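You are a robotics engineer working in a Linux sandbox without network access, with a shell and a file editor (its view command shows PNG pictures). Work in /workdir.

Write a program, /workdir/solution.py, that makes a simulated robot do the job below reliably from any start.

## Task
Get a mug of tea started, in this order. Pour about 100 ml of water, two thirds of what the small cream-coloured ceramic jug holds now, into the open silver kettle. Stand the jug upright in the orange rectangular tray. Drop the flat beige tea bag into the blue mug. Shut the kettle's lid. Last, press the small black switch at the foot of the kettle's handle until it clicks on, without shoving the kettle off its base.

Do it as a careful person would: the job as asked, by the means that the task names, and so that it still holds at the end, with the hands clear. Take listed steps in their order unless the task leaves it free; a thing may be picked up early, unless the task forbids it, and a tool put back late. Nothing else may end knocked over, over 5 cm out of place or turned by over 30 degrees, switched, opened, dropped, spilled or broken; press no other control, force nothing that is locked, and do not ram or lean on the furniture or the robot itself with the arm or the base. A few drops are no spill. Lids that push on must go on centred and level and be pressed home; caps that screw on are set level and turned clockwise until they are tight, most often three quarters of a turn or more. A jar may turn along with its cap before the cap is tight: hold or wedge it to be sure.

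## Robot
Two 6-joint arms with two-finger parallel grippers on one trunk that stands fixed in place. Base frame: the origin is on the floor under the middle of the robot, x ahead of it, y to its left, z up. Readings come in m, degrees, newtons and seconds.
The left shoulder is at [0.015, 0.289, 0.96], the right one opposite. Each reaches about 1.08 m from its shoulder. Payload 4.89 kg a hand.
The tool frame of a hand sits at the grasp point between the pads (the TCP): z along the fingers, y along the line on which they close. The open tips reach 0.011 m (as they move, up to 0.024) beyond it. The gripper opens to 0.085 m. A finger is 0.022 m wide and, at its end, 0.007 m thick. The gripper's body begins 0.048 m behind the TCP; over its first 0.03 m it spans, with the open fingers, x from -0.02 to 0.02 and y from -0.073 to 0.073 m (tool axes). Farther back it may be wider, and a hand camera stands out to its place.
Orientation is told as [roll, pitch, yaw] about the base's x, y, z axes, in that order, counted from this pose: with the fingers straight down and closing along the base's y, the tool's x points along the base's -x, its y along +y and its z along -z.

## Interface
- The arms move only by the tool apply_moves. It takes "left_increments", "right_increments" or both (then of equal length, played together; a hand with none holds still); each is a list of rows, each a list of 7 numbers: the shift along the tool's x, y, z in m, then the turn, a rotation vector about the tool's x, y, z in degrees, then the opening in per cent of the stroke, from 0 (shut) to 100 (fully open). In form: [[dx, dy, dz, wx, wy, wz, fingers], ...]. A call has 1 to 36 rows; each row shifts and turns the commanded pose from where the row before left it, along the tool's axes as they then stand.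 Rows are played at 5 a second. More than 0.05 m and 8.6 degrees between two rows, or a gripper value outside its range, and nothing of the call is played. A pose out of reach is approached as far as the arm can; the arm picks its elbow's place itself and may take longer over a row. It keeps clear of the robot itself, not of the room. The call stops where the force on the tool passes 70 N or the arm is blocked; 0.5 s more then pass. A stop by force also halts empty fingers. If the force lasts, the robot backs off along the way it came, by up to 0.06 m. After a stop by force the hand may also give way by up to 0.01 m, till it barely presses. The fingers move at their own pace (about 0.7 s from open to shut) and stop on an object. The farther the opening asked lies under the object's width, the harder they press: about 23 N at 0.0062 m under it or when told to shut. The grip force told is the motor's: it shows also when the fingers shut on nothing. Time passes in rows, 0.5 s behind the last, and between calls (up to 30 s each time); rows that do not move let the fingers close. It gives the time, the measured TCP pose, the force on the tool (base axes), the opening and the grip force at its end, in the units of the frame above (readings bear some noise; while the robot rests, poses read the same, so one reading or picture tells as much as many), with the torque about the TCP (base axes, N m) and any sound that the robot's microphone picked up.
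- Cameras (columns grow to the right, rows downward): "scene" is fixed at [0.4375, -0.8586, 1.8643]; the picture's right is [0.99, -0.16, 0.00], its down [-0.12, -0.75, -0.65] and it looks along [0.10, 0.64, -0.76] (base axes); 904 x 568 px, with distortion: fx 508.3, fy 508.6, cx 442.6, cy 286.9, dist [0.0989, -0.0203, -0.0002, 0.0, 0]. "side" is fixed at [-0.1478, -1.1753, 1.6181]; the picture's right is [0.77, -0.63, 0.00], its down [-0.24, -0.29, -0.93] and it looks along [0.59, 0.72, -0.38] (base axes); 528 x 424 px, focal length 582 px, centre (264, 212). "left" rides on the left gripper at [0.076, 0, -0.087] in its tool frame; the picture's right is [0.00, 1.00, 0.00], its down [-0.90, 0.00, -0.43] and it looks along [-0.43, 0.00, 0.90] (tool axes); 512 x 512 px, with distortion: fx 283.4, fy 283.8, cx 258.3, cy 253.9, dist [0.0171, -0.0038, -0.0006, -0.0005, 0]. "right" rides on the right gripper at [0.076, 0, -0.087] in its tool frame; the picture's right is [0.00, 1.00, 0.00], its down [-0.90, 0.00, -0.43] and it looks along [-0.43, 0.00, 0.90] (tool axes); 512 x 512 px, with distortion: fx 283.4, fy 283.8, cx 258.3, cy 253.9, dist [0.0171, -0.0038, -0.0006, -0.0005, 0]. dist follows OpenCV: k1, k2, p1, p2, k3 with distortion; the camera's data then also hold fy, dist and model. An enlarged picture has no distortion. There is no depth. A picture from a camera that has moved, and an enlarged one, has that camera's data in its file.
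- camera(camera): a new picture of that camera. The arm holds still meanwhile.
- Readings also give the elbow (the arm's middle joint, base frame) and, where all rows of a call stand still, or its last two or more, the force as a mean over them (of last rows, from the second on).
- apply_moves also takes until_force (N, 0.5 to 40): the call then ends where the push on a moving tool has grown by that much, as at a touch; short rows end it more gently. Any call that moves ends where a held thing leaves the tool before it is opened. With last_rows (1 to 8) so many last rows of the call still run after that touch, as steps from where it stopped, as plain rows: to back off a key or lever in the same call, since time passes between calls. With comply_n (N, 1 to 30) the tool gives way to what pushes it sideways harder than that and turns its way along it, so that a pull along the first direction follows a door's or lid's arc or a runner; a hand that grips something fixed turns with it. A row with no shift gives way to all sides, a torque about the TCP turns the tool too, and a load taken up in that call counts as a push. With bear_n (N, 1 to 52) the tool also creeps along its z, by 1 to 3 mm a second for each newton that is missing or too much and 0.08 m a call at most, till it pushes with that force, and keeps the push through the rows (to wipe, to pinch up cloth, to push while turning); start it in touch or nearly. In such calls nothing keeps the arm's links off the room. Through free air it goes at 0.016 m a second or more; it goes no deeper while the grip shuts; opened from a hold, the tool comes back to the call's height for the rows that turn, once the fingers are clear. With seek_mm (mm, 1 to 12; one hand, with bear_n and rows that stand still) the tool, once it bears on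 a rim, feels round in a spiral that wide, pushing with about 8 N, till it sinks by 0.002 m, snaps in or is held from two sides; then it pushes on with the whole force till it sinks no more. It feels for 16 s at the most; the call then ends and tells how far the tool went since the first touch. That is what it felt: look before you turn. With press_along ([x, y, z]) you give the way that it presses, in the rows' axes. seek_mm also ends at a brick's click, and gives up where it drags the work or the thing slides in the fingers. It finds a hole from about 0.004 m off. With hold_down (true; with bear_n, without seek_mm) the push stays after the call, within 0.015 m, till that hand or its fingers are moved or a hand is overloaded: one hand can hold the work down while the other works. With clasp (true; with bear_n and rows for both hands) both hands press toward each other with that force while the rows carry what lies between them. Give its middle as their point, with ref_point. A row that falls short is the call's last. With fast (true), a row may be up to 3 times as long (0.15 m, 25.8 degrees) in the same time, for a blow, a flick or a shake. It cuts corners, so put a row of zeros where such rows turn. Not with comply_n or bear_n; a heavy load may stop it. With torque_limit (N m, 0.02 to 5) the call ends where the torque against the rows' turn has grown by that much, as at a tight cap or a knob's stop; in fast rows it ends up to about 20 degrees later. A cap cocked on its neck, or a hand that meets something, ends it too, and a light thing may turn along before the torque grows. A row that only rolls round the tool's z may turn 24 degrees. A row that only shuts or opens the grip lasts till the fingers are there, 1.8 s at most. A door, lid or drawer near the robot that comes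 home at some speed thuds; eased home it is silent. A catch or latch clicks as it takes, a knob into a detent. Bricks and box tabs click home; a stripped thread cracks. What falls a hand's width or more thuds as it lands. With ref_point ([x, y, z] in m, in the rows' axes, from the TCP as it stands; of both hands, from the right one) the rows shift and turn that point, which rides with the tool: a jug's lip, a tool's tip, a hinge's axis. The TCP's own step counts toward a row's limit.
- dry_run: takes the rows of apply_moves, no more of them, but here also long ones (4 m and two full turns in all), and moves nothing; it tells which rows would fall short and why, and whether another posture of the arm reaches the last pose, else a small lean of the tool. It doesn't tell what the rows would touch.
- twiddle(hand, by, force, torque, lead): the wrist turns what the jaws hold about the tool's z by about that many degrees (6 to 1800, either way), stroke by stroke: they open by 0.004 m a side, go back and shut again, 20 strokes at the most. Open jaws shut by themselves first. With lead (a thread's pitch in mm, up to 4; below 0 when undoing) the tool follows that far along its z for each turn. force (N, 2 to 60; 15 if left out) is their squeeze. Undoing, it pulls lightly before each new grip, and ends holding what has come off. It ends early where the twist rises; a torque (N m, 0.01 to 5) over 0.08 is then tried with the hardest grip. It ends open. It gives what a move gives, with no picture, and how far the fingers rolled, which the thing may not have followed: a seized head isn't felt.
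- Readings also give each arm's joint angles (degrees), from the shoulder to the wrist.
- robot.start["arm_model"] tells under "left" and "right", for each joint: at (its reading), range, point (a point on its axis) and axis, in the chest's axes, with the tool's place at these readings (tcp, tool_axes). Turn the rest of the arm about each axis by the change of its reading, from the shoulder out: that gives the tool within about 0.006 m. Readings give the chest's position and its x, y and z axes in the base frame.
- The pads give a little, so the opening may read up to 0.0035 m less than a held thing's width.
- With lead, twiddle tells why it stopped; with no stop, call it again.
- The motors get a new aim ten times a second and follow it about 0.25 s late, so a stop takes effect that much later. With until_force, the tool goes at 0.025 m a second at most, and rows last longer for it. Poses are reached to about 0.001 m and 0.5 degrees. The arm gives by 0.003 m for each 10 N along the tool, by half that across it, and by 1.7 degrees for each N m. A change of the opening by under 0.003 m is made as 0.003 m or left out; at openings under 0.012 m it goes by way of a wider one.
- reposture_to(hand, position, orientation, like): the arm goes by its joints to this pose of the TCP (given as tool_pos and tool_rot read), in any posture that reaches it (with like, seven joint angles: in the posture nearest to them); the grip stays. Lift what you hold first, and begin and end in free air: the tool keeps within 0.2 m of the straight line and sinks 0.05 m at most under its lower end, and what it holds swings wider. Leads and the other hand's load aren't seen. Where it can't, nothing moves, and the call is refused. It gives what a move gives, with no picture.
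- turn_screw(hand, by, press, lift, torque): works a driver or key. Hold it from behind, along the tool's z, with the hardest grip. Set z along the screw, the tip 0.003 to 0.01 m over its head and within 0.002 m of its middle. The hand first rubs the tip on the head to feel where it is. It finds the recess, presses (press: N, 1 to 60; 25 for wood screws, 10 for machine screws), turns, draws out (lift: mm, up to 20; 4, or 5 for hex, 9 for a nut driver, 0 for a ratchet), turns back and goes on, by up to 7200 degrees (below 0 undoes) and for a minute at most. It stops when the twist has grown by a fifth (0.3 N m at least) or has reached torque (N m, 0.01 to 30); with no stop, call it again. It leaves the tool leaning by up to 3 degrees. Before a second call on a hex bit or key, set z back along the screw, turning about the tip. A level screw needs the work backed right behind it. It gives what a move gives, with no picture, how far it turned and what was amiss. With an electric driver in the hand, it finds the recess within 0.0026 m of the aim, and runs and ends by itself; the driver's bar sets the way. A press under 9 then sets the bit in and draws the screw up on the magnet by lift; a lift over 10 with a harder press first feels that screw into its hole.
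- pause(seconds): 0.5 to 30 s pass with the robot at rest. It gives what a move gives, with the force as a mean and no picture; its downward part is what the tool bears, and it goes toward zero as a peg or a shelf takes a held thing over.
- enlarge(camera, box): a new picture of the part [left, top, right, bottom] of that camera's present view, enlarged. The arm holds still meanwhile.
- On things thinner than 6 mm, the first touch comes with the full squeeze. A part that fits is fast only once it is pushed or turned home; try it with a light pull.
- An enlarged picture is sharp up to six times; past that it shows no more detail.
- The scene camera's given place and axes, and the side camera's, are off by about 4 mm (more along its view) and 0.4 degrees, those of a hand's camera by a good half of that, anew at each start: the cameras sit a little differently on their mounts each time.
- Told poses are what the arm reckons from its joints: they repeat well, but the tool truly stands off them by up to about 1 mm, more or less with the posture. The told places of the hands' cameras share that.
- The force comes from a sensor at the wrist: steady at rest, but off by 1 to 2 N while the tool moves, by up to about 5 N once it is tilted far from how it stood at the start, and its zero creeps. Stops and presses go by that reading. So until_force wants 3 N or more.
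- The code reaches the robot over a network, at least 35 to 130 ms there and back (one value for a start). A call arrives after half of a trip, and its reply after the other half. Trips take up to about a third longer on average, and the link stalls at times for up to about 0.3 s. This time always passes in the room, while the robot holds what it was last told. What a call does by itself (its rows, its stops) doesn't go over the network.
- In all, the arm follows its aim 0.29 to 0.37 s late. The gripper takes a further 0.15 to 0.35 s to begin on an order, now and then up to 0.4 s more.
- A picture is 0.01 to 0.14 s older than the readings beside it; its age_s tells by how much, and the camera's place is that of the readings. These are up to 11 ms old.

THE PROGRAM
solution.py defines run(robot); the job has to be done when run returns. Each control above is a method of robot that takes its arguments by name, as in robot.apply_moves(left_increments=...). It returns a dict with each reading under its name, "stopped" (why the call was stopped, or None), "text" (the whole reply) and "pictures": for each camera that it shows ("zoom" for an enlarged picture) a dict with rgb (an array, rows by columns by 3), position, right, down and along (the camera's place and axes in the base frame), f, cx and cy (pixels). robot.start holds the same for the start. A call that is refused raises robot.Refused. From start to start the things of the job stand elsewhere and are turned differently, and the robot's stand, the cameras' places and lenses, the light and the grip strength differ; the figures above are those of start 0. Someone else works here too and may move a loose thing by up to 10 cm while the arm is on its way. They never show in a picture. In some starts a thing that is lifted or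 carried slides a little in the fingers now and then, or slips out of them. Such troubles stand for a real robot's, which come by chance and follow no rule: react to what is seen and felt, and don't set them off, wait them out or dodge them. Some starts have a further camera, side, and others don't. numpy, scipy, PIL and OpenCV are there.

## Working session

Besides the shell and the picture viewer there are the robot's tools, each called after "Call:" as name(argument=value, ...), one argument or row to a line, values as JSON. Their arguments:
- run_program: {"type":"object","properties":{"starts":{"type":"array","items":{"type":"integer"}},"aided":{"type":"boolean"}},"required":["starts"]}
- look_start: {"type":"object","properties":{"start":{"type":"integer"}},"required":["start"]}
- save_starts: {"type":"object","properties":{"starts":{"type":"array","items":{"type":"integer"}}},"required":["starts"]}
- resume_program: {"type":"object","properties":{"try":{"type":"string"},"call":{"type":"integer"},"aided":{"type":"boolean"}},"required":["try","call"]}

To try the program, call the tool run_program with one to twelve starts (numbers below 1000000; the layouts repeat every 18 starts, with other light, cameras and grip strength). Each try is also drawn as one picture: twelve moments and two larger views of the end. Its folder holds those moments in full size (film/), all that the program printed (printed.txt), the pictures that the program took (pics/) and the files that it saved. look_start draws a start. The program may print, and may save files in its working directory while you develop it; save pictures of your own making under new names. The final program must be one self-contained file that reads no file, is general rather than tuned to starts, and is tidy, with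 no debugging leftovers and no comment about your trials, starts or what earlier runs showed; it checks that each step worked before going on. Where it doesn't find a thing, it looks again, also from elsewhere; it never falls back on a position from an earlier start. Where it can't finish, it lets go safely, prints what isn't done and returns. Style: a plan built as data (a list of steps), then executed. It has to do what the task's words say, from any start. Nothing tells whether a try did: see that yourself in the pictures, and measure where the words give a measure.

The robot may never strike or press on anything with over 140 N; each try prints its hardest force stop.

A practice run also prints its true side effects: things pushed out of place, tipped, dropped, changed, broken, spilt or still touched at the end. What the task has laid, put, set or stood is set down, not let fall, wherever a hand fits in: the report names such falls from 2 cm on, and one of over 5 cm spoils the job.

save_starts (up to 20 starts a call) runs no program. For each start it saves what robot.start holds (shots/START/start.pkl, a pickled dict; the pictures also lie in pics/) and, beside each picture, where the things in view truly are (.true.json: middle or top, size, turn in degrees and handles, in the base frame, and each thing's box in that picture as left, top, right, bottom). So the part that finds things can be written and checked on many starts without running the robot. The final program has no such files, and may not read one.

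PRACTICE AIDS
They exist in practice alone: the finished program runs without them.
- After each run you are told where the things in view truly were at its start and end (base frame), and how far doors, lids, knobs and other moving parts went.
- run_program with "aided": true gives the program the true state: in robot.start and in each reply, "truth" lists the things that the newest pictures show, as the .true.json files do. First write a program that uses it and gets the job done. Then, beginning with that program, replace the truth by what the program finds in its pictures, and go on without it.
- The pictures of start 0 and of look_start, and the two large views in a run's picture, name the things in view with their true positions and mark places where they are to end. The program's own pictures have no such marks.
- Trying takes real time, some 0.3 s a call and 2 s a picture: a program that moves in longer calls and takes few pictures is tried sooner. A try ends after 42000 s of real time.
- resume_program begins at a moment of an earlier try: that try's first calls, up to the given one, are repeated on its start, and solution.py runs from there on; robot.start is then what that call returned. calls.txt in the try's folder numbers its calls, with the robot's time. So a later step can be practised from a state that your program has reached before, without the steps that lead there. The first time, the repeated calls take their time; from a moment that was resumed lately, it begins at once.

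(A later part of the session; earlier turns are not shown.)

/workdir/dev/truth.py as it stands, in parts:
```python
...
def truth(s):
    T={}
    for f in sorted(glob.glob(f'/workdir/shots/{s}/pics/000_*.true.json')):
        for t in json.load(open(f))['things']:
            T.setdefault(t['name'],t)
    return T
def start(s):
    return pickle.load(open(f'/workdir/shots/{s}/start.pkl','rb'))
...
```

View /workdir/view/scenes0.png

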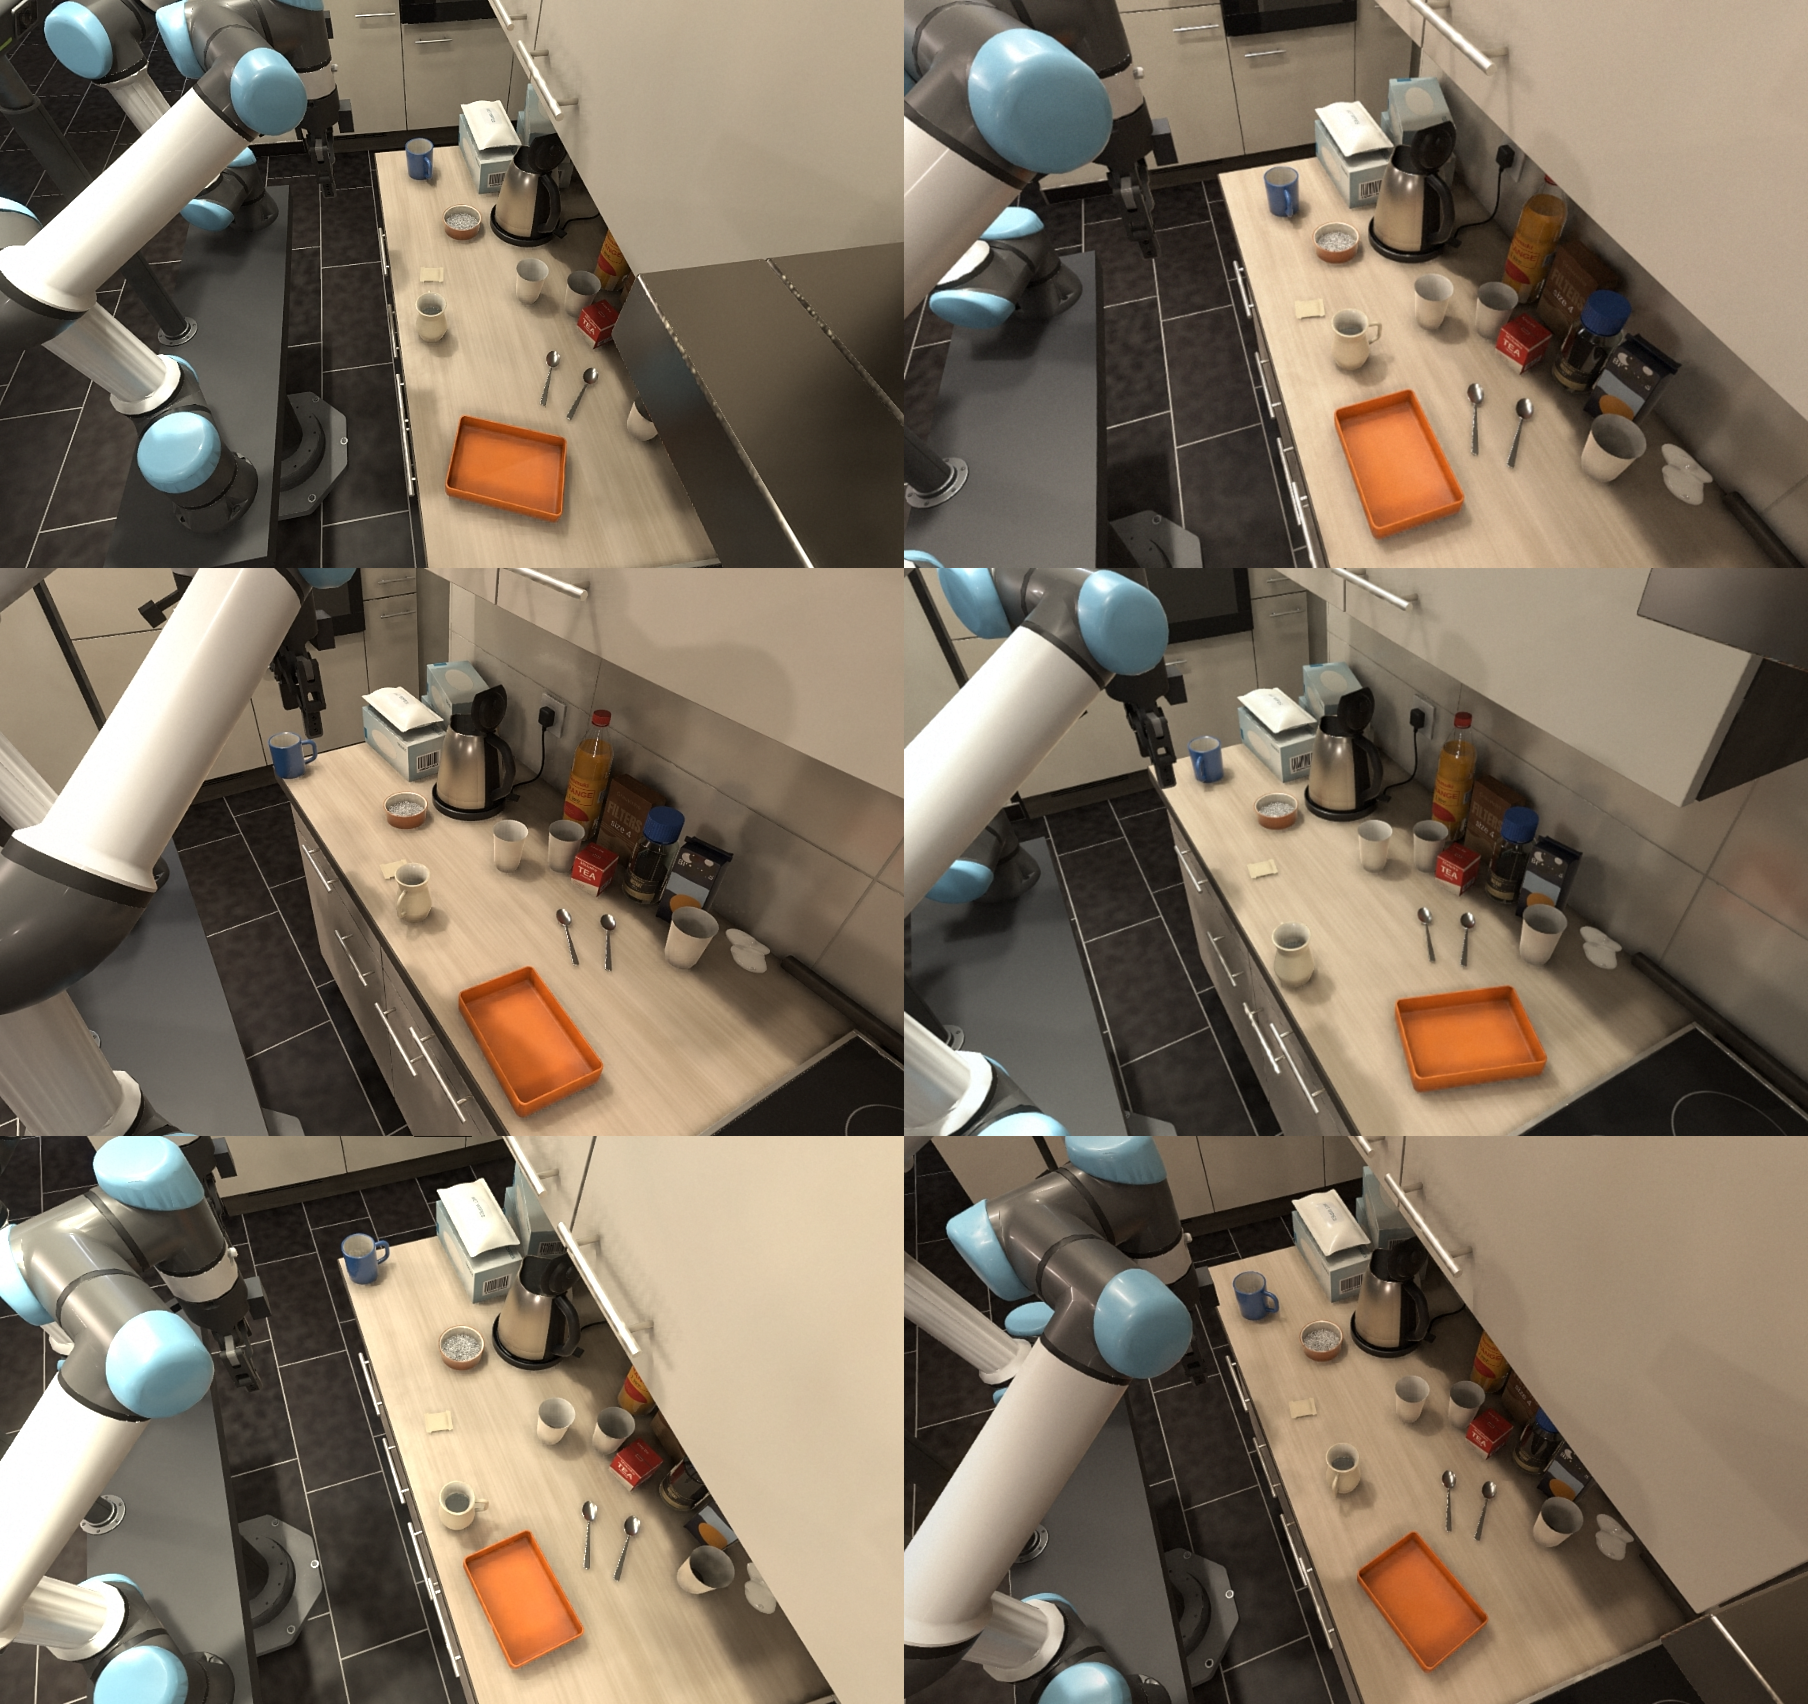

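View /workdir/view/scenes1.png

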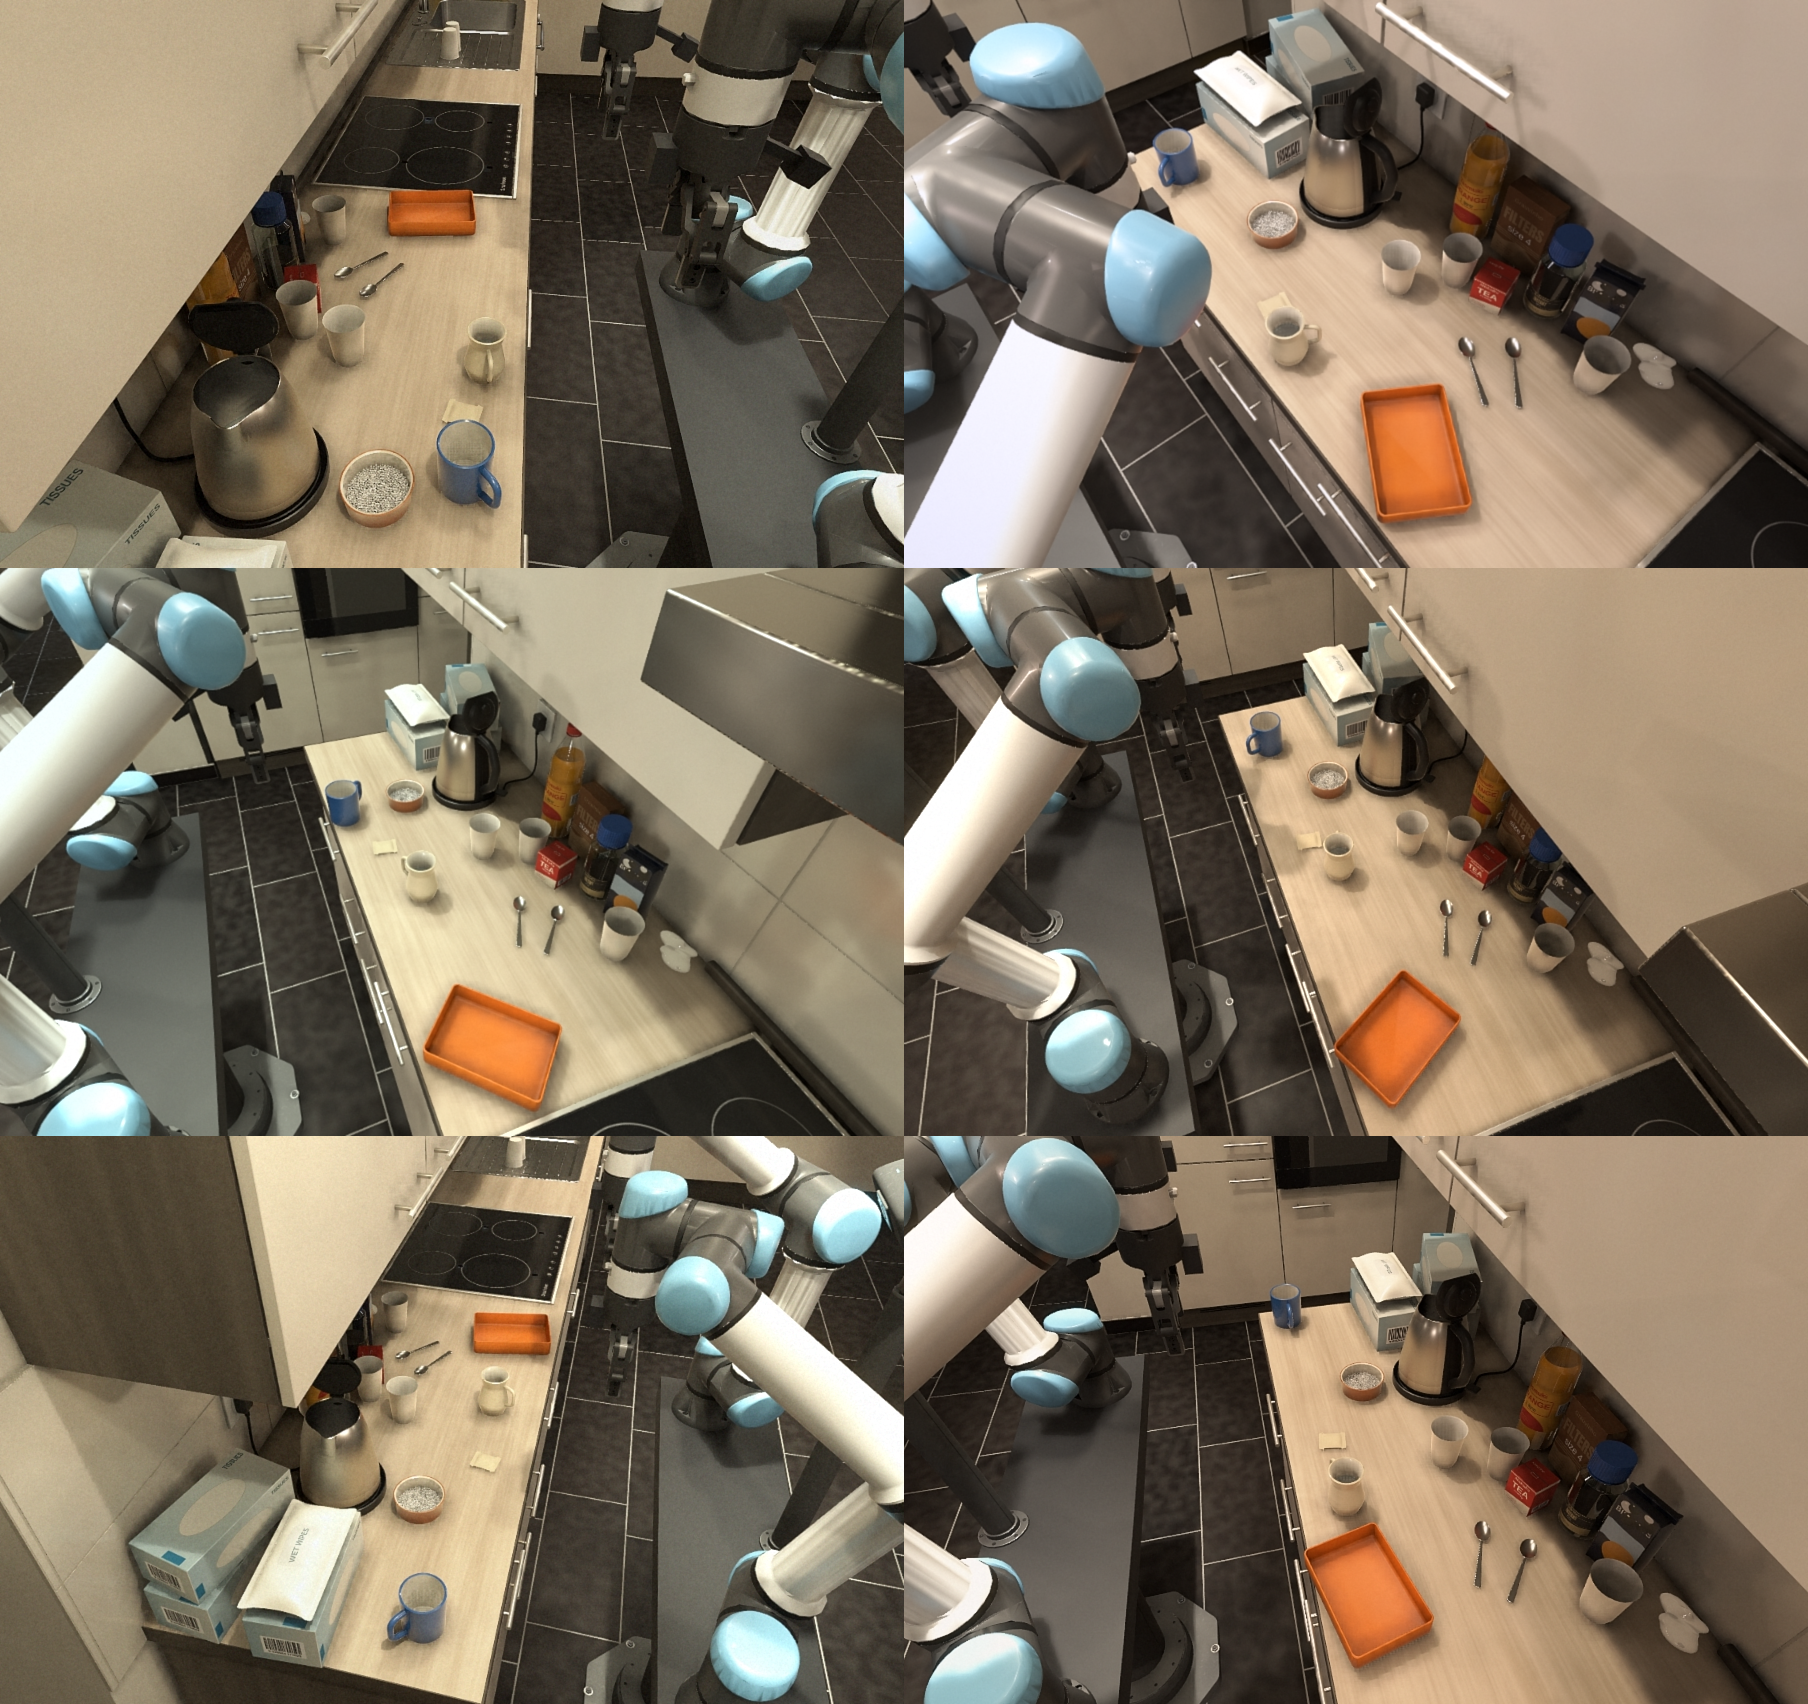

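View /workdir/view/scenes2.png

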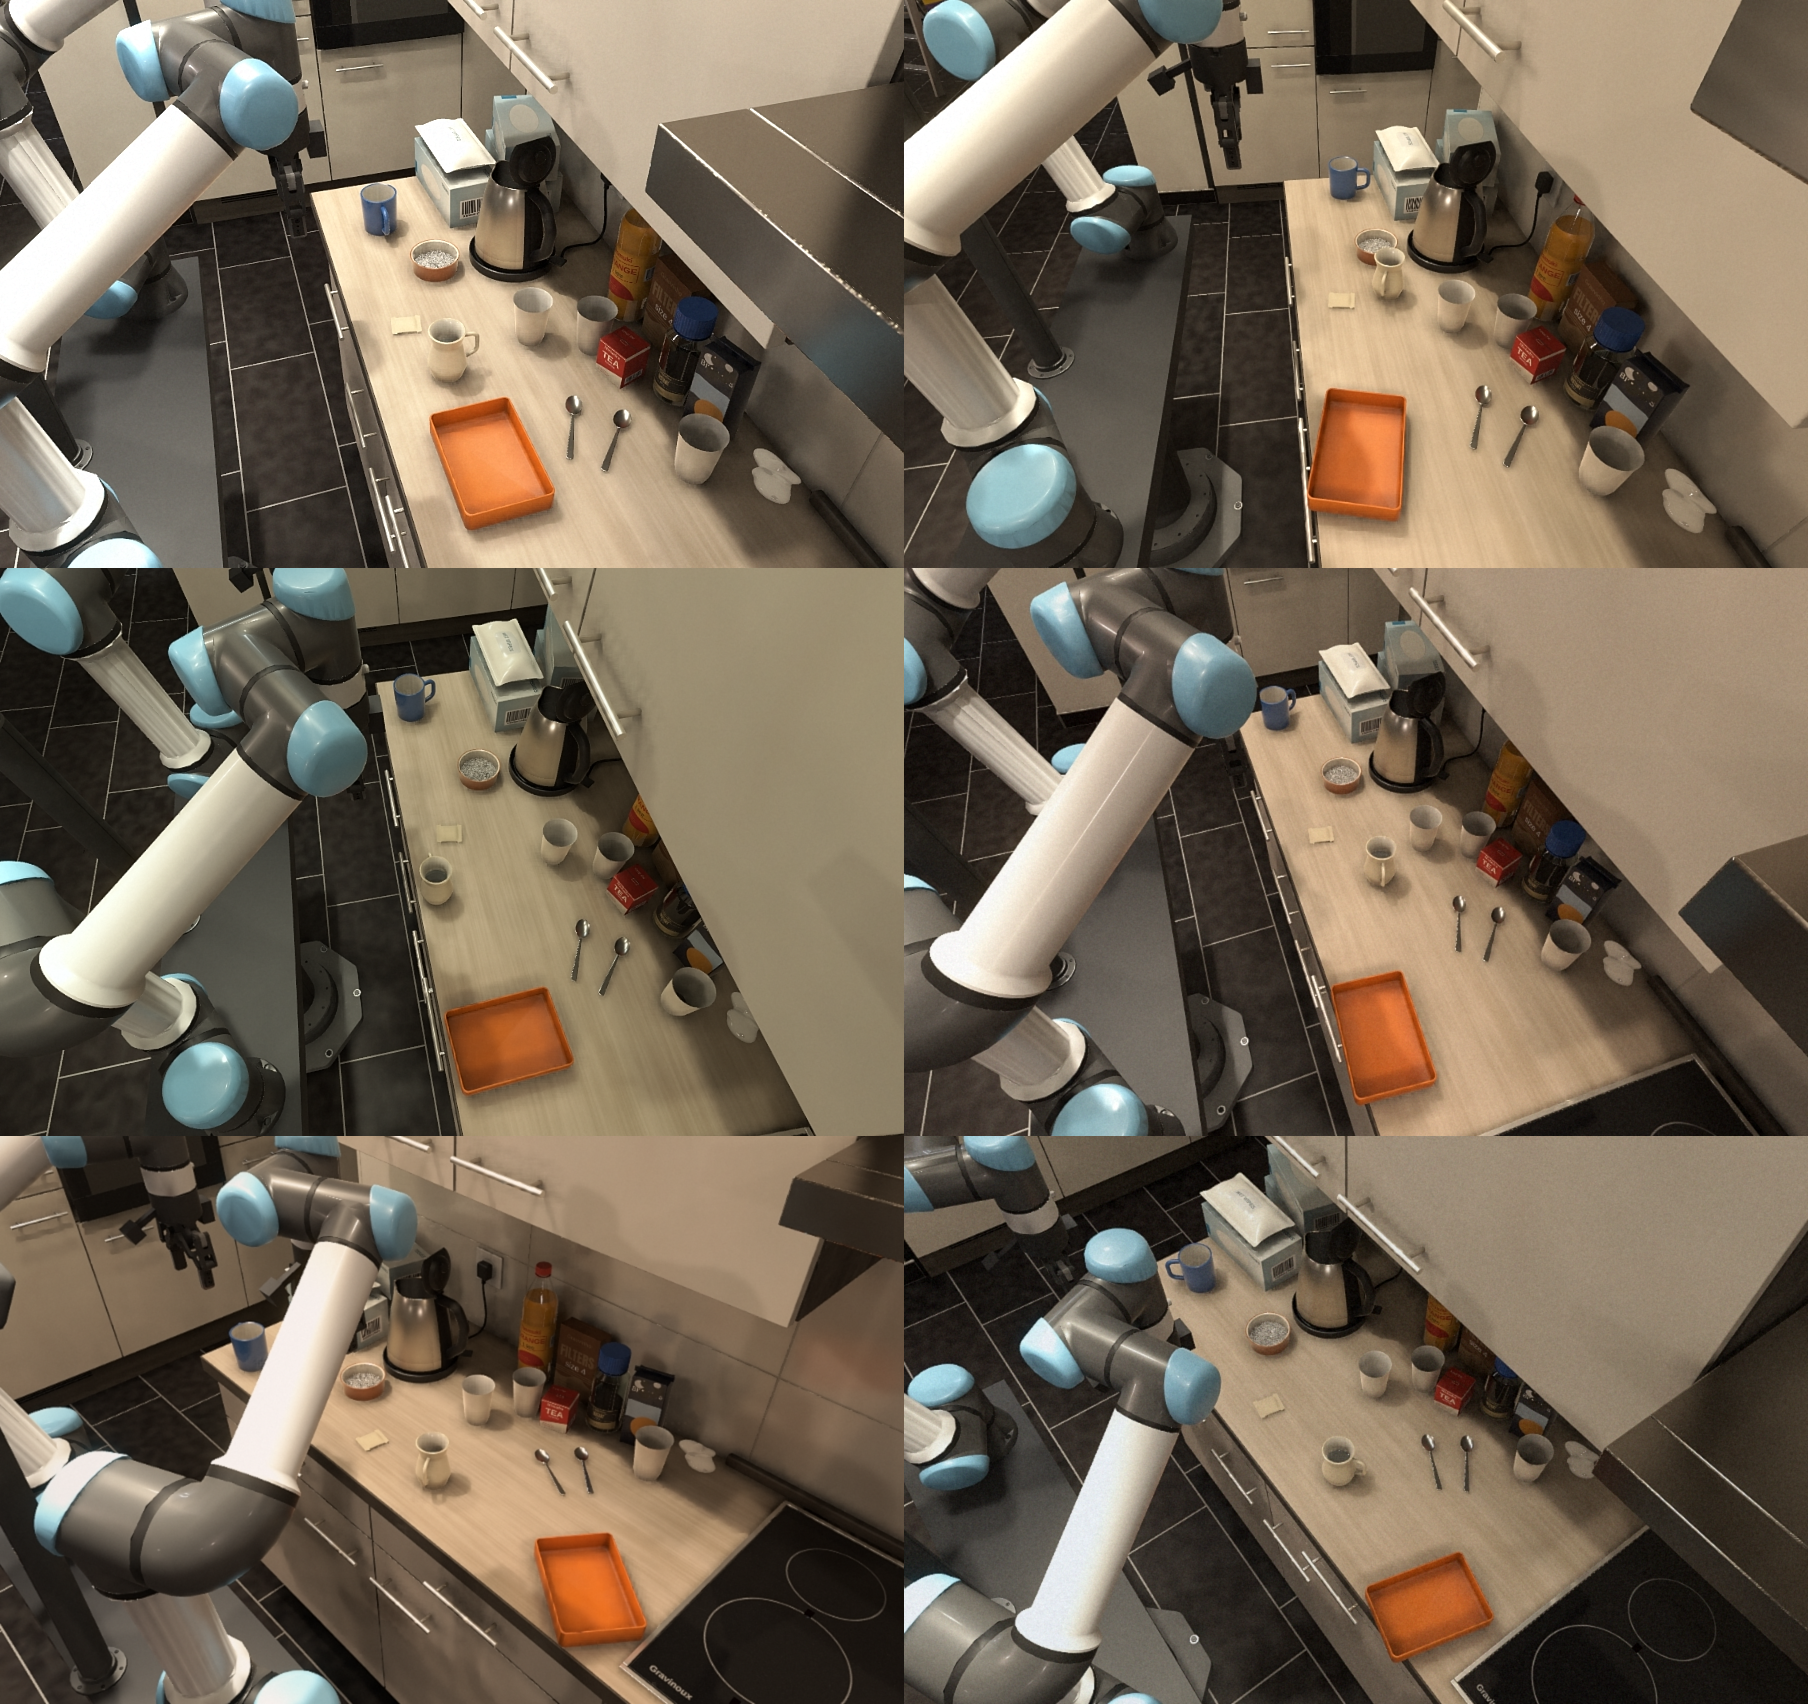

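```bash
cd /workdir; cat > dev/base.py <<'E'
import numpy as np, cv2, pickle
from scipy.spatial.transform import Rotation as Rot
DOWN = np.diag([-1.0, 1.0, -1.0])
def unit(v):
    v=np.asarray(v,float); return v/np.linalg.norm(v)
def rot(axis,deg): return Rot.from_rotvec(unit(axis)*np.radians(deg)).as_matrix()
def rpy(r,p,y): return Rot.from_euler('xyz',[r,p,y],degrees=True).as_matrix()@DOWN
def pose_of(s,h): return np.array(s[h+'_tool_pos'],float), rpy(*s[h+'_tool_rot'])
def rows_to(p0,R0,p1,R1,grip,step=0.04,turn=8.0):
    rv=Rot.from_matrix(R0.T@R1).as_rotvec()
    n=int(max(1,np.ceil(np.linalg.norm(p1-p0)/step),np.ceil(np.degrees(np.linalg.norm(rv))/turn)))
    rows=[]
    for i in range(n):
        R=R0@Rot.from_rotvec(rv*i/n).as_matrix()
        rows.append([*map(float,R.T@(p1-p0)/n),*map(float,np.degrees(rv)/n),float(grip)])
    return rows
class Bot:
    def __init__(s,robot):
        s.r=robot; s.s=robot.start; s.grip={'left':100,'right':100}; s.n=0; s.log=[]
    def pose(s,h): return pose_of(s.s,h)
    def go(s,h,p,R=None,grip=None,step=0.04,turn=8.0,**kw):
        p0,R0=s.pose(h)
        if grip is not None: s.grip[h]=grip
        if R is None: R=R0
        rows=rows_to(p0,R0,np.array(p,float),R,s.grip[h],step,turn)
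        for i in range(0,len(rows),36):
            s.s=s.r.apply_moves(**{h+'_increments':rows[i:i+36]},**kw)
            if s.s['stopped']: print('STOP',s.s['stopped']); break
        p1,R1=s.pose(h)
        print(h,'at',p1,'err',np.round(p1-p,4),round(np.degrees(Rot.from_matrix(R1.T@R).magnitude()),2),s.s[h+'_joint angles'],s.s[h+'_wrist_force'],s.s[h+'_opening'],'t',s.s['t'])
        return s.s
    def pic(s,cam,name,box=None):
        r=s.r.camera(camera=cam) if box is None else s.r.enlarge(camera=cam,box=list(box))
        p=r['pictures'][cam if box is None else 'zoom']
        pickle.dump({'pic':p,'state':{k:v for k,v in s.s.items() if k not in('pictures',)}},open(name+'.pkl','wb'))
        return p
def project(c,P):
    P=np.asarray(P,float)-c['position']
    z=P@c['along']; x=P@c['right']/z; y=P@c['down']/z
    d=c.get('dist')
    if d is not None:
        r2=x*x+y*y; k=1+d[0]*r2+d[1]*r2*r2
        x,y=x*k+2*d[2]*x*y+d[3]*(r2+2*x*x), y*k+d[2]*(r2+2*y*y)+2*d[3]*x*y
    return np.stack([c['f']*x+c['cx'],c.get('fy',c['f'])*y+c['cy']],-1)
def ray(c,uv):
    uv=np.asarray(uv,float)
    K=np.array([[c['f'],0,c['cx']],[0,c.get('fy',c['f']),c['cy']],[0,0,1]])
    d=c.get('dist'); d=np.zeros(5) if d is None else np.array(d,float)
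    n=cv2.undistortPoints(uv.reshape(-1,1,2),K,d).reshape(uv.shape)
    v=n[...,:1]*np.array(c['right'])+n[...,1:]*np.array(c['down'])+np.array(c['along'])
    return v/np.linalg.norm(v,axis=-1,keepdims=True)
def on_z(c,uv,z):
    v=ray(c,uv); return np.array(c['position'])+v*((z-c['position'][2])/v[...,2:])
def triang(obs):
    A=np.zeros((3,3)); b=np.zeros(3)
    for o,v in obs:
        M=np.eye(3)-np.outer(v,v); A+=M; b+=M@o
    P=np.linalg.solve(A,b)
    return P,[np.linalg.norm(np.cross(P-o,v)) for o,v in obs]
def cam_pose(eye,target,up=(0,0,1),flip=False):
    """tool pose that puts the hand camera at eye looking at target; camera below/behind unless flip"""
    a=unit(np.array(target,float)-eye); r=unit(np.cross(a,up))
    if not flip: r=-r
    d=np.cross(a,r)
    C=np.array([[0,1,0],[-0.903,0,-0.4295],[-0.4295,0,0.903]]).T
    R=np.array([r,d,a]).T@C.T
    return np.array(eye)-R@np.array([0.076,0,-0.087]),R
E
cat > dev/t1.py <<'E'
import sys; sys.path.insert(0,'/workdir/dev')
from base import *; from truth import *
def off(s): 
    k=truth(s)['kettle']['centre']; return np.round((np.array(k)-[0.831,0.099,1.031])*20)/20
def tri(l):
    obs=[]
    for s,c,u,v in l:
        p=start(s)['pictures'][c]; obs.append((p['position']-off(s),ray(p,[u,v])))
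    P,e=triang(obs); return np.round(P,3),np.round(e,3)
if __name__=='__main__':
    print('cupboard right corner',tri([(3,'scene',781,237),(8,'scene',737,280),(12,'scene',773,343),(15,'scene',808,403),(16,'scene',800,188),(0,'side',503,90)]))
    p=start(10)['pictures']['scene']
    for z in (1.38,1.40,1.42,1.44): print(z,on_z(p,[290,274],z)-off(10))
    print('handle right end',tri([(0,'scene',560,117),(2,'scene',586,26),(3,'scene',507,37),(7,'scene',605,94),(12,'scene',557,87),(16,'scene',543,56),(0,'side',316,27)]))
    print('bottle top',tri([(2,'scene',602,145),(3,'scene',559,147),(16,'scene',543,129),(0,'side',335,133)]))
    print('cup1 top',tri([(2,'scene',511,262),(3,'scene',470,263),(16,'scene',478,249),(6,'scene',344,321),(7,'scene',497,254)]))
    print('cup2 top',tri([(2,'scene',567,262),(3,'scene',526,263),(16,'scene',529,242),(6,'scene',296,295),(7,'scene',559,246)]))
    print('cup3 top',tri([(2,'scene',694,354),(3,'scene',640,353),(16,'scene',654,304),(6,'scene',329,204),(7,'scene',703,356)]))
    print('bowl top',tri([(2,'scene',405,237),(3,'scene',371,238),(16,'scene',363,239),(6,'scene',376,483),(7,'scene',369,219)]))
    print('jar top',tri([(2,'scene',666,250),(3,'scene',617,249),(16,'scene',616,216),(6,'scene',268,202),(7,'scene',670,238)]))
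    for s,uv in ((0,(376,153)),(2,(275,205)),(7,(236,124)),(10,(480,565))):
        print('corner',on_z(start(s)['pictures']['scene'],uv,0.92)-off(s))
E
python3 dev/t1.py
cat > dev/x1.py <<'E'
def run(robot):
    b=Bot(robot)
    s=robot.start
    T={t['name']:t for t in s['truth']} if isinstance(s.get('truth'),list) else s.get('truth')
    print(T)
    sc=s['pictures']['scene']; sd=s['pictures']['side']
    for nm,P,w in (('jug',[0.603,-0.11,0.97],45),('kettle',[0.84,0.15,1.08],110),('bag',[0.55,0.03,0.92],40)):
        u,v=project(sc,P); b.pic('scene','sc_'+nm,[int(u-w),int(v-w),int(u+w),int(v+w)])
        u,v=project(sd,P); w=int(w*0.7); b.pic('side','sd_'+nm,[int(u-w),int(v-w),int(u+w),int(v+w)])
    b.go('left',[0.3,0.45,1.33])
    p,R=cam_pose(np.array([0.55,-0.11,1.25]),[0.603,-0.11,0.97])
    b.go('right',p,R); c=b.pic('right','jug_top'); b.pic('right','jug_top_z',[176,176,336,336])
    print(b.s['text'])
    p,R=cam_pose(np.array([0.45,-0.11,1.2]),[0.603,-0.11,0.97])
    b.go('right',p,R); c=b.pic('right','jug_obl'); b.pic('right','jug_obl_z',[176,176,336,336])
    p,R=cam_pose(np.array([0.50,0.03,1.2]),[0.55,0.03,0.92])
    b.go('right',p,R); c=b.pic('right','bag_top'); b.pic('right','bag_top_z',[206,206,306,306])
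    p,R=cam_pose(np.array([0.58,0.0,1.25]),[0.83,0.15,1.08])
    b.go('right',p,R); c=b.pic('right','ket1'); b.pic('right','ket1_z',[126,106,386,366])
    p,R=cam_pose(np.array([0.62,-0.15,1.2]),[0.87,0.10,1.0])
    b.go('right',p,R); c=b.pic('right','ket2'); b.pic('right','ket2_z',[176,176,336,336])
    r=robot.pause(seconds=2); print(r['text'])
    r=robot.dry_run(right_increments=[[0,0,0,0,0,170,100],[0,0,0,0,0,170,100]]); print(r)
E
cat dev/base.py dev/x1.py > solution.py
```

```text
cupboard right corner (array([ 0.707, -0.712,  1.458]), array([0.007, 0.007, 0.006, 0.004, 0.01 , 0.004]))
1.38 [0.75306231 0.42212202 1.38      ]
1.4 [0.74075485 0.44349376 1.4       ]
1.42 [0.72844739 0.46486551 1.42      ]
1.44 [0.71613993 0.48623725 1.44      ]
handle right end (array([ 0.671, -0.326,  1.528]), array([0.009, 0.005, 0.004, 0.005, 0.004, 0.007, 0.008]))
bottle top (array([ 0.966, -0.108,  1.225]), array([0.005, 0.005, 0.004, 0.008]))
cup1 top (array([ 0.762, -0.117,  1.021]), array([0.005, 0.006, 0.006, 0.001, 0.003]))
cup2 top (array([ 0.863, -0.173,  1.02 ]), array([0.005, 0.006, 0.005, 0.001, 0.002]))
cup3 top (array([ 0.885, -0.477,  1.02 ]), array([0.006, 0.006, 0.005, 0.005, 0.004]))
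bowl top (array([0.651, 0.143, 0.965]), array([0.005, 0.008, 0.007, 0.004, 0.003]))
jar top (array([ 0.95 , -0.32 ,  1.116]), array([0.003, 0.004, 0.007, 0.   , 0.003]))
corner [0.4498375  0.49763229 0.92      ]
corner [0.44329497 0.51168706 0.92      ]
corner [0.58825402 0.61629388 0.92      ]
corner [0.46149345 0.51552537 0.92      ]
```

Call:
run_program(
  starts=[12],
  aided=true,
)

```text
start 12: the program ran to its end; ended at 17 s after 24 calls; force stops 0; side effects: none; picture: runs/002_start12/film.png
truly, at the start (base frame, m): milk jug middle [0.603, -0.11, 0.971], turned -90.0 degrees; kettle middle [0.831, 0.149, 1.031], turned -78.0 degrees; parts tray middle [0.59, -0.33, 0.94], turned 0.0 degrees; tea bag middle [0.55, 0.03, 0.924]; mug middle [0.58, 0.351, 0.966], turned -90.0 degrees; kettle lid middle [0.836, 0.13, 1.177], turned to 82.0 degrees (shut 0.0, open 82.0); kettle switch middle [0.89, 0.088, 0.958], turned to -0.0 degrees (shut 0.0, open 14.0)
truly, at the end (base frame, m): milk jug middle [0.603, -0.11, 0.971], turned -90.0 degrees; kettle middle [0.831, 0.149, 1.031], turned -78.0 degrees; parts tray middle [0.59, -0.33, 0.94], turned 0.0 degrees; tea bag middle [0.55, 0.03, 0.924]; mug middle [0.58, 0.351, 0.966], turned -90.0 degrees; kettle lid middle [0.836, 0.13, 1.177], turned to 82.0 degrees (shut 0.0, open 82.0); kettle switch middle [0.89, 0.088, 0.958], turned to -0.0 degrees (shut 0.0, open 14.0); plastic cup middle [0.765, -0.072, 0.968], turned -90.0 degrees; plastic cup middle [0.865, -0.128, 0.968], turned -90.0 degrees; lid middle [0.975, -0.053, 1.203], turned -80.0 degrees; juice bottle middle [0.975, -0.053, 1.064], turned -80.0 degrees; tea box middle [0.885, -0.202, 0.957], turned -72.0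 degrees; teaspoon middle [0.749, -0.296, 0.923], turned -28.0 degrees; lid middle [0.955, -0.272, 1.092], turned -78.0 degrees; filter box middle [0.998, -0.165, 1.007], turned -88.0 degrees; sugar dish middle [0.655, 0.188, 0.939], turned -90.0 degrees
truly, parts that move: kettle lid turns from 0 (shut) to 82 (open) degrees: 82 at the start, 82 to 82 on the way, 82 at the end; kettle switch turns from 0 (shut) to 14 (open) degrees: -0 at the start, -0 to -0 on the way, -0 at the end; utensil drawer slides from 0 (shut) to 420 (open) mm: 0 at the start, 0 to 0 on the way, 0 at the end; cutlery drawer slides from 0 (shut) to 420 (open) mm: 0 at the start, 0 to 0 on the way, 0 at the end
 'truth': [{'name': 'milk jug', 'centre': [0.603, -0.11, 0.971], 'size': [0.071, 0.096, 0.101], 'yaw': -90.0, 'tilt': 0, 'foot_top_z': [0.92, 1.021]}, {'name': 'kettle', 'centre': [0.831, 0.149, 1.031], 'size': [0.219, 0.16, 0.19], 'yaw': -78.0, 'tilt': 0, 'foot_top_z': [0.936, 1.126], 'handles': [[0.85, 0.058, 1.04]]}, {'name': 'parts tray', 'centre': [0.59, -0.33, 0.94], 'size': [0.14, 0.2, 0.04], 'yaw': 0.0, 'tilt': 0, 'foot_top_z': [0.92, 0.96]}, {'name': 'tea bag', 'centre': [0.55, 0.03, 0.924], 'corners': [[0.582, 0.047, 0.924], [0.526, 0.057, 0.924], [0.518, 0.013, 0.924], [0.574, 0.003, 0.925]], 'top_z': 0.927}, {'name': 'mug', 'centre': [0.58, 0.351, 0.966], 'size': [0.117, 0.078, 0.092], 'yaw': -90.0, 'tilt': 0, 'foot_top_z': [0.92, 1.012], 'handles': [[0.58, 0.3, 0.972]]}, {'name': 'kettle lid', 'centre': [0.836, 0.13, 1.177], 'handles': [[0.839, 0.11, 1.195]], 'moves': 'turns', 'axis': [0.98, 0.21, 0.0], 'pivot': [0.837, 0.123, 1.125], 'now': 82.0, 'shut_open': [0.0, 82.0]}, {'name': 'kettle switch', 'centre': [0.89, 0.088, 0.958], 'handles': [[0.893, 0.084, 0.962]], 'moves':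 'turns', 'axis': [0.81, 0.59, 0.0], 'pivot': [0.868, 0.119, 0.958], 'now': -0.0, 'shut_open': [0.0, 14.0]}, {'name': 'plastic cup', 'centre': [0.765, -0.072, 0.968], 'size': [0.072, 0.068, 0.095], 'yaw': -90.0, 'tilt': 0, 'foot_top_z': [0.92, 1.015]}, {'name': 'plastic cup', 'centre': [0.865, -0.128, 0.968], 'size': [0.072, 0.068, 0.095], 'yaw': -90.0, 'tilt': 0, 'foot_top_z': [0.92, 1.015]}, {'name': 'lid', 'centre': [0.975, -0.053, 1.203], 'size': [0.034, 0.034, 0.016], 'yaw': -80.0, 'tilt': 0, 'foot_top_z': [1.195, 1.211]}, {'name': 'juice bottle', 'centre': [0.975, -0.053, 1.064], 'size': [0.078, 0.078, 0.288], 'yaw': -80.0, 'tilt': 0, 'foot_top_z': [0.92, 1.208]}, {'name': 'tea box', 'centre': [0.885, -0.202, 0.957], 'size': [0.062, 0.06, 0.075], 'yaw': -72.0, 'tilt': 0, 'foot_top_z': [0.92, 0.995]}, {'name': 'teaspoon', 'centre': [0.749, -0.296, 0.923], 'size': [0.026, 0.134, 0.006], 'yaw': -28.0, 'tilt': 0, 'foot_top_z': [0.92, 0.926]}, {'name': 'lid', 'centre': [0.955, -0.272, 1.092], 'size': [0.061, 0.06, 0.038], 'yaw': -78.0, 'tilt': 0, 'foot_top_z': [1.073, 1.111]}, {'name': 'filter box', 'centre': [0.998, -0.165, 1.007], 'size': [0.105, 0.04, 0.175], 'yaw': -88.0, 'tilt': 0, 'foot_top_z': [0.92, 1.095]}, {'name': 'sugar dish', 'centre': [0.655, 0.188, 0.939], 'size': [0.104, 0.101, 0.038], 'yaw': -90.0, 'tilt': 0, 'foot_top_z': [0.92, 0.958]}], 'pictures': {}}
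```

```bash
cd /workdir; ls runs/002_start12 runs/002_start12/*/ | head -80; cat runs/002_start12/calls.txt | cut -c1-200 | head -30; cut -c1-600 runs/002_start12/printed.txt | tail -42
```

```text
runs/002_start12:
bag_top.pkl
bag_top_z.pkl
calls.txt
film
film.png
jug_obl.pkl
jug_obl_z.pkl
jug_top.pkl
jug_top_z.pkl
ket1.pkl
ket1_z.pkl
ket2.pkl
ket2_z.pkl
pics
printed.txt
sc_bag.pkl
sc_jug.pkl
sc_kettle.pkl
sd_bag.pkl
sd_jug.pkl
sd_kettle.pkl
solution.py

runs/002_start12/film/:
00_0s.png
01_0s.png
02_5s.png
03_5s.png
04_5s.png
05_5s.png
06_12s.png
07_12s.png
08_12s.png
09_12s.png
10_17s.png
11_17s.png

runs/002_start12/pics/:
000_left.json
000_left.png
000_right.json
000_right.png
000_scene.json
000_scene.png
000_side.json
000_side.png
001_zoom.json
001_zoom.png
002_zoom.json
002_zoom.png
003_zoom.json
003_zoom.png
004_zoom.json
004_zoom.png
005_zoom.json
005_zoom.png
006_zoom.json
006_zoom.png
010_right.json
010_right.png
011_zoom.json
011_zoom.png
013_right.json
013_right.png
014_zoom.json
014_zoom.png
016_right.json
016_right.png
017_zoom.json
017_zoom.png
020_right.json
020_right.png
021_zoom.json
021_zoom.png
023_right.json
023_right.png
024_zoom.json
024_zoom.png
1 0.1 s enlarge
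2 0.3 s enlarge
3 0.4 s enlarge
4 0.6 s enlarge
5 0.7 s enlarge
6 0.8 s enlarge
7 3.0 s apply_moves
8 5.4 s apply_moves
9 5.5 s camera
10 5.7 s enlarge
11 7.1 s apply_moves
12 7.2 s camera
13 7.3 s enlarge
14 9.1 s apply_moves
15 9.2 s camera
16 9.3 s enlarge
17 11.7 s apply_moves
18 11.8 s camera
19 12.0 s enlarge
20 13.6 s apply_moves
21 13.7 s camera
22 13.8 s enlarge
23 16.4 s pause
24 16.6 s dry_run
left_ft_torque: [-0.02, 0.06, 0.01]
left_opening: 0.0851
left_gripper_force: 0.1
left_joint angles: [-40.7, -29.3, 0.0, 81.3, 52.1, 90.0, -40.7]
left_elbow: [-0.093, 0.279, 1.331]
right_tool_pos: [0.6015, -0.1099, 1.1468]
right_tool_rot: [0.1, 14.7, 0.2]
right_wrist_force: [-1.3, 0.4, -0.2]
right_ft_torque: [-0.07, -0.19, 0.04]
right_opening: 0.0851
right_gripper_force: 0.0
right_joint angles: [15.8, 25.1, 0.0, 56.1, 67.0, 85.9, 15.1]
right_elbow: [0.2319, -0.3641, 1.345]
right joints allow a turn about the tool's z of: [160.0, -190.0]
chest position: [0.0002, 0.0001, 0.9599]
chest axes: [[1.0, 0.0001, 0.0], [-0.0001, 1.0, 0.0], [0.0, 0.0, 1.0]]
right at [ 0.5373 -0.1098  1.1251] err [-0.0003  0.0002  0.0004] 0.31 [20.7, 4.8, 0.0, 89.9, 102.1, 92.9, 20.7] [0.8, 0.2, -0.1] 0.0851 t 7.1
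right at [0.5505 0.0306 1.0951] err [ 0.0002  0.0006 -0.0009] 0.16 [28.2, 30.0, 0.0, 56.6, 73.1, 82.7, 27.5] [-1.0, 0.1, -0.4] 0.0851 t 9.1
right at [0.6753 0.0569 1.222 ] err [-0.0006 -0.0006  0.001 ] 0.31 [27.3, 21.3, 0.0, 67.4, 123.1, 88.1, -3.2] [1.5, -1.6, 0.3] 0.0851 t 11.7
right at [ 0.6993 -0.0705  1.172 ] err [-0.      0.0002 -0.0005] 0.24 [11.9, 14.5, 0.0, 83.2, 128.2, 71.5, -28.3] [0.3, -1.3, 0.8] 0.0851 t 13.6
t: 16.4
left_tool_pos: [0.3002, 0.4496, 1.3296]
left_tool_rot: [0.0, 0.0, 0.0]
left_wrist_force: [-0.3, -0.2, -0.7]
left_mean force: [-0.26, -0.04, -0.64]
left_ft_torque: [0.02, -0.03, 0.01]
left_opening: 0.0851
left_gripper_force: 0.0
left_joint angles: [-40.7, -29.3, 0.0, 81.3, 52.1, 90.0, -40.7]
left_elbow: [-0.093, 0.279, 1.331]
right_tool_pos: [0.6992, -0.0703, 1.1721]
right_tool_rot: [0.0, -35.1, 45.1]
right_wrist_force: [0.3, -1.3, 0.8]
right_mean force: [0.33, -1.22, 0.82]
right_ft_torque: [0.09, 0.07, 0.08]
right_opening: 0.0851
right_gripper_force: 0.1
right_joint angles: [11.9, 14.5, 0.0, 83.1, 128.1, 71.7, -28.2]
right_elbow: [0.1629, -0.391, 1.3711]
chest position: [0.0001, 0.0001, 0.9599]
chest axes: [[1.0, 0.0, 0.0], [0.0, 1.0, 0.0], [0.0, 0.0, 1.0]]
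{'stopped': None, 'text': 'right hand would fall short: row 2 (row 2: joint 6 at its end (1 is at the shoulder); short by 0.001 m and 137.0 degrees; another posture of the arm reaches the last pose)', 'right hand would fall short': 'row 2 (row 2: joint 6 at its end (1 is at the shoulder); short by 0.001 m and 137.0 degrees; another posture of the arm reaches the last pose)', 'truth': [{'name': 'milk jug', 'centre': [0.603, -0.11, 0.971], 'size': [0.071, 0.096, 0.101], 'yaw': -90.0, 'tilt': 0, 'foot_top_z': [0.92, 1.021]}, {'name': 'kettle', 'centre': [0.831, 0.149, 1.031], 'size': [0.219, 0.16
```

```bash
cd /workdir; cat > dev/mont.py <<'E'
import sys,pickle,numpy as np,cv2
from PIL import Image
def load(f):
    if f.endswith('.pkl'): return pickle.load(open(f,'rb'))['pic']['rgb']
    return np.array(Image.open(f).convert('RGB'))
def mont(ims,out,cols=3,size=512,gamma=1.0):
    rows=(len(ims)+cols-1)//cols
    hs=[]
    sc=[]
    for a in ims:
        k=size/max(a.shape[:2]); a=cv2.resize(a,None,fx=k,fy=k,interpolation=cv2.INTER_AREA if k<1 else cv2.INTER_CUBIC)
        if gamma!=1: a=(255*(a/255.)**gamma).astype(np.uint8)
        sc.append(a)
    H=max(a.shape[0] for a in sc)
    M=np.zeros((rows*H,cols*size,3),np.uint8)
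    for i,a in enumerate(sc):
        M[(i//cols)*H:(i//cols)*H+a.shape[0],(i%cols)*size:(i%cols)*size+a.shape[1]]=a[:,:size]
    Image.fromarray(M).save(out)
if __name__=='__main__':
    out,cols,size,g=sys.argv[1:5]
    ims=[load(f) for f in sys.argv[5:]]; print([a.shape for a in ims])
    mont(ims,out,int(cols),int(size),float(g))
E
cd runs/002_start12; python3 ../../dev/mont.py ../../view/a.png 3 512 0.8 jug_top.pkl jug_top_z.pkl jug_obl_z.pkl sd_jug.pkl bag_top.pkl bag_top_z.pkl; python3 ../../dev/mont.py ../../view/b.png 3 512 0.6 ket1.pkl ket1_z.pkl ket2.pkl ket2_z.pkl sc_kettle.pkl sd_kettle.pkl
```

```text
[(512, 512, 3), (512, 512, 3), (512, 512, 3), (424, 528, 3), (512, 512, 3), (512, 512, 3)]
[(512, 512, 3), (512, 512, 3), (512, 512, 3), (512, 512, 3), (571, 904, 3), (424, 528, 3)]
```

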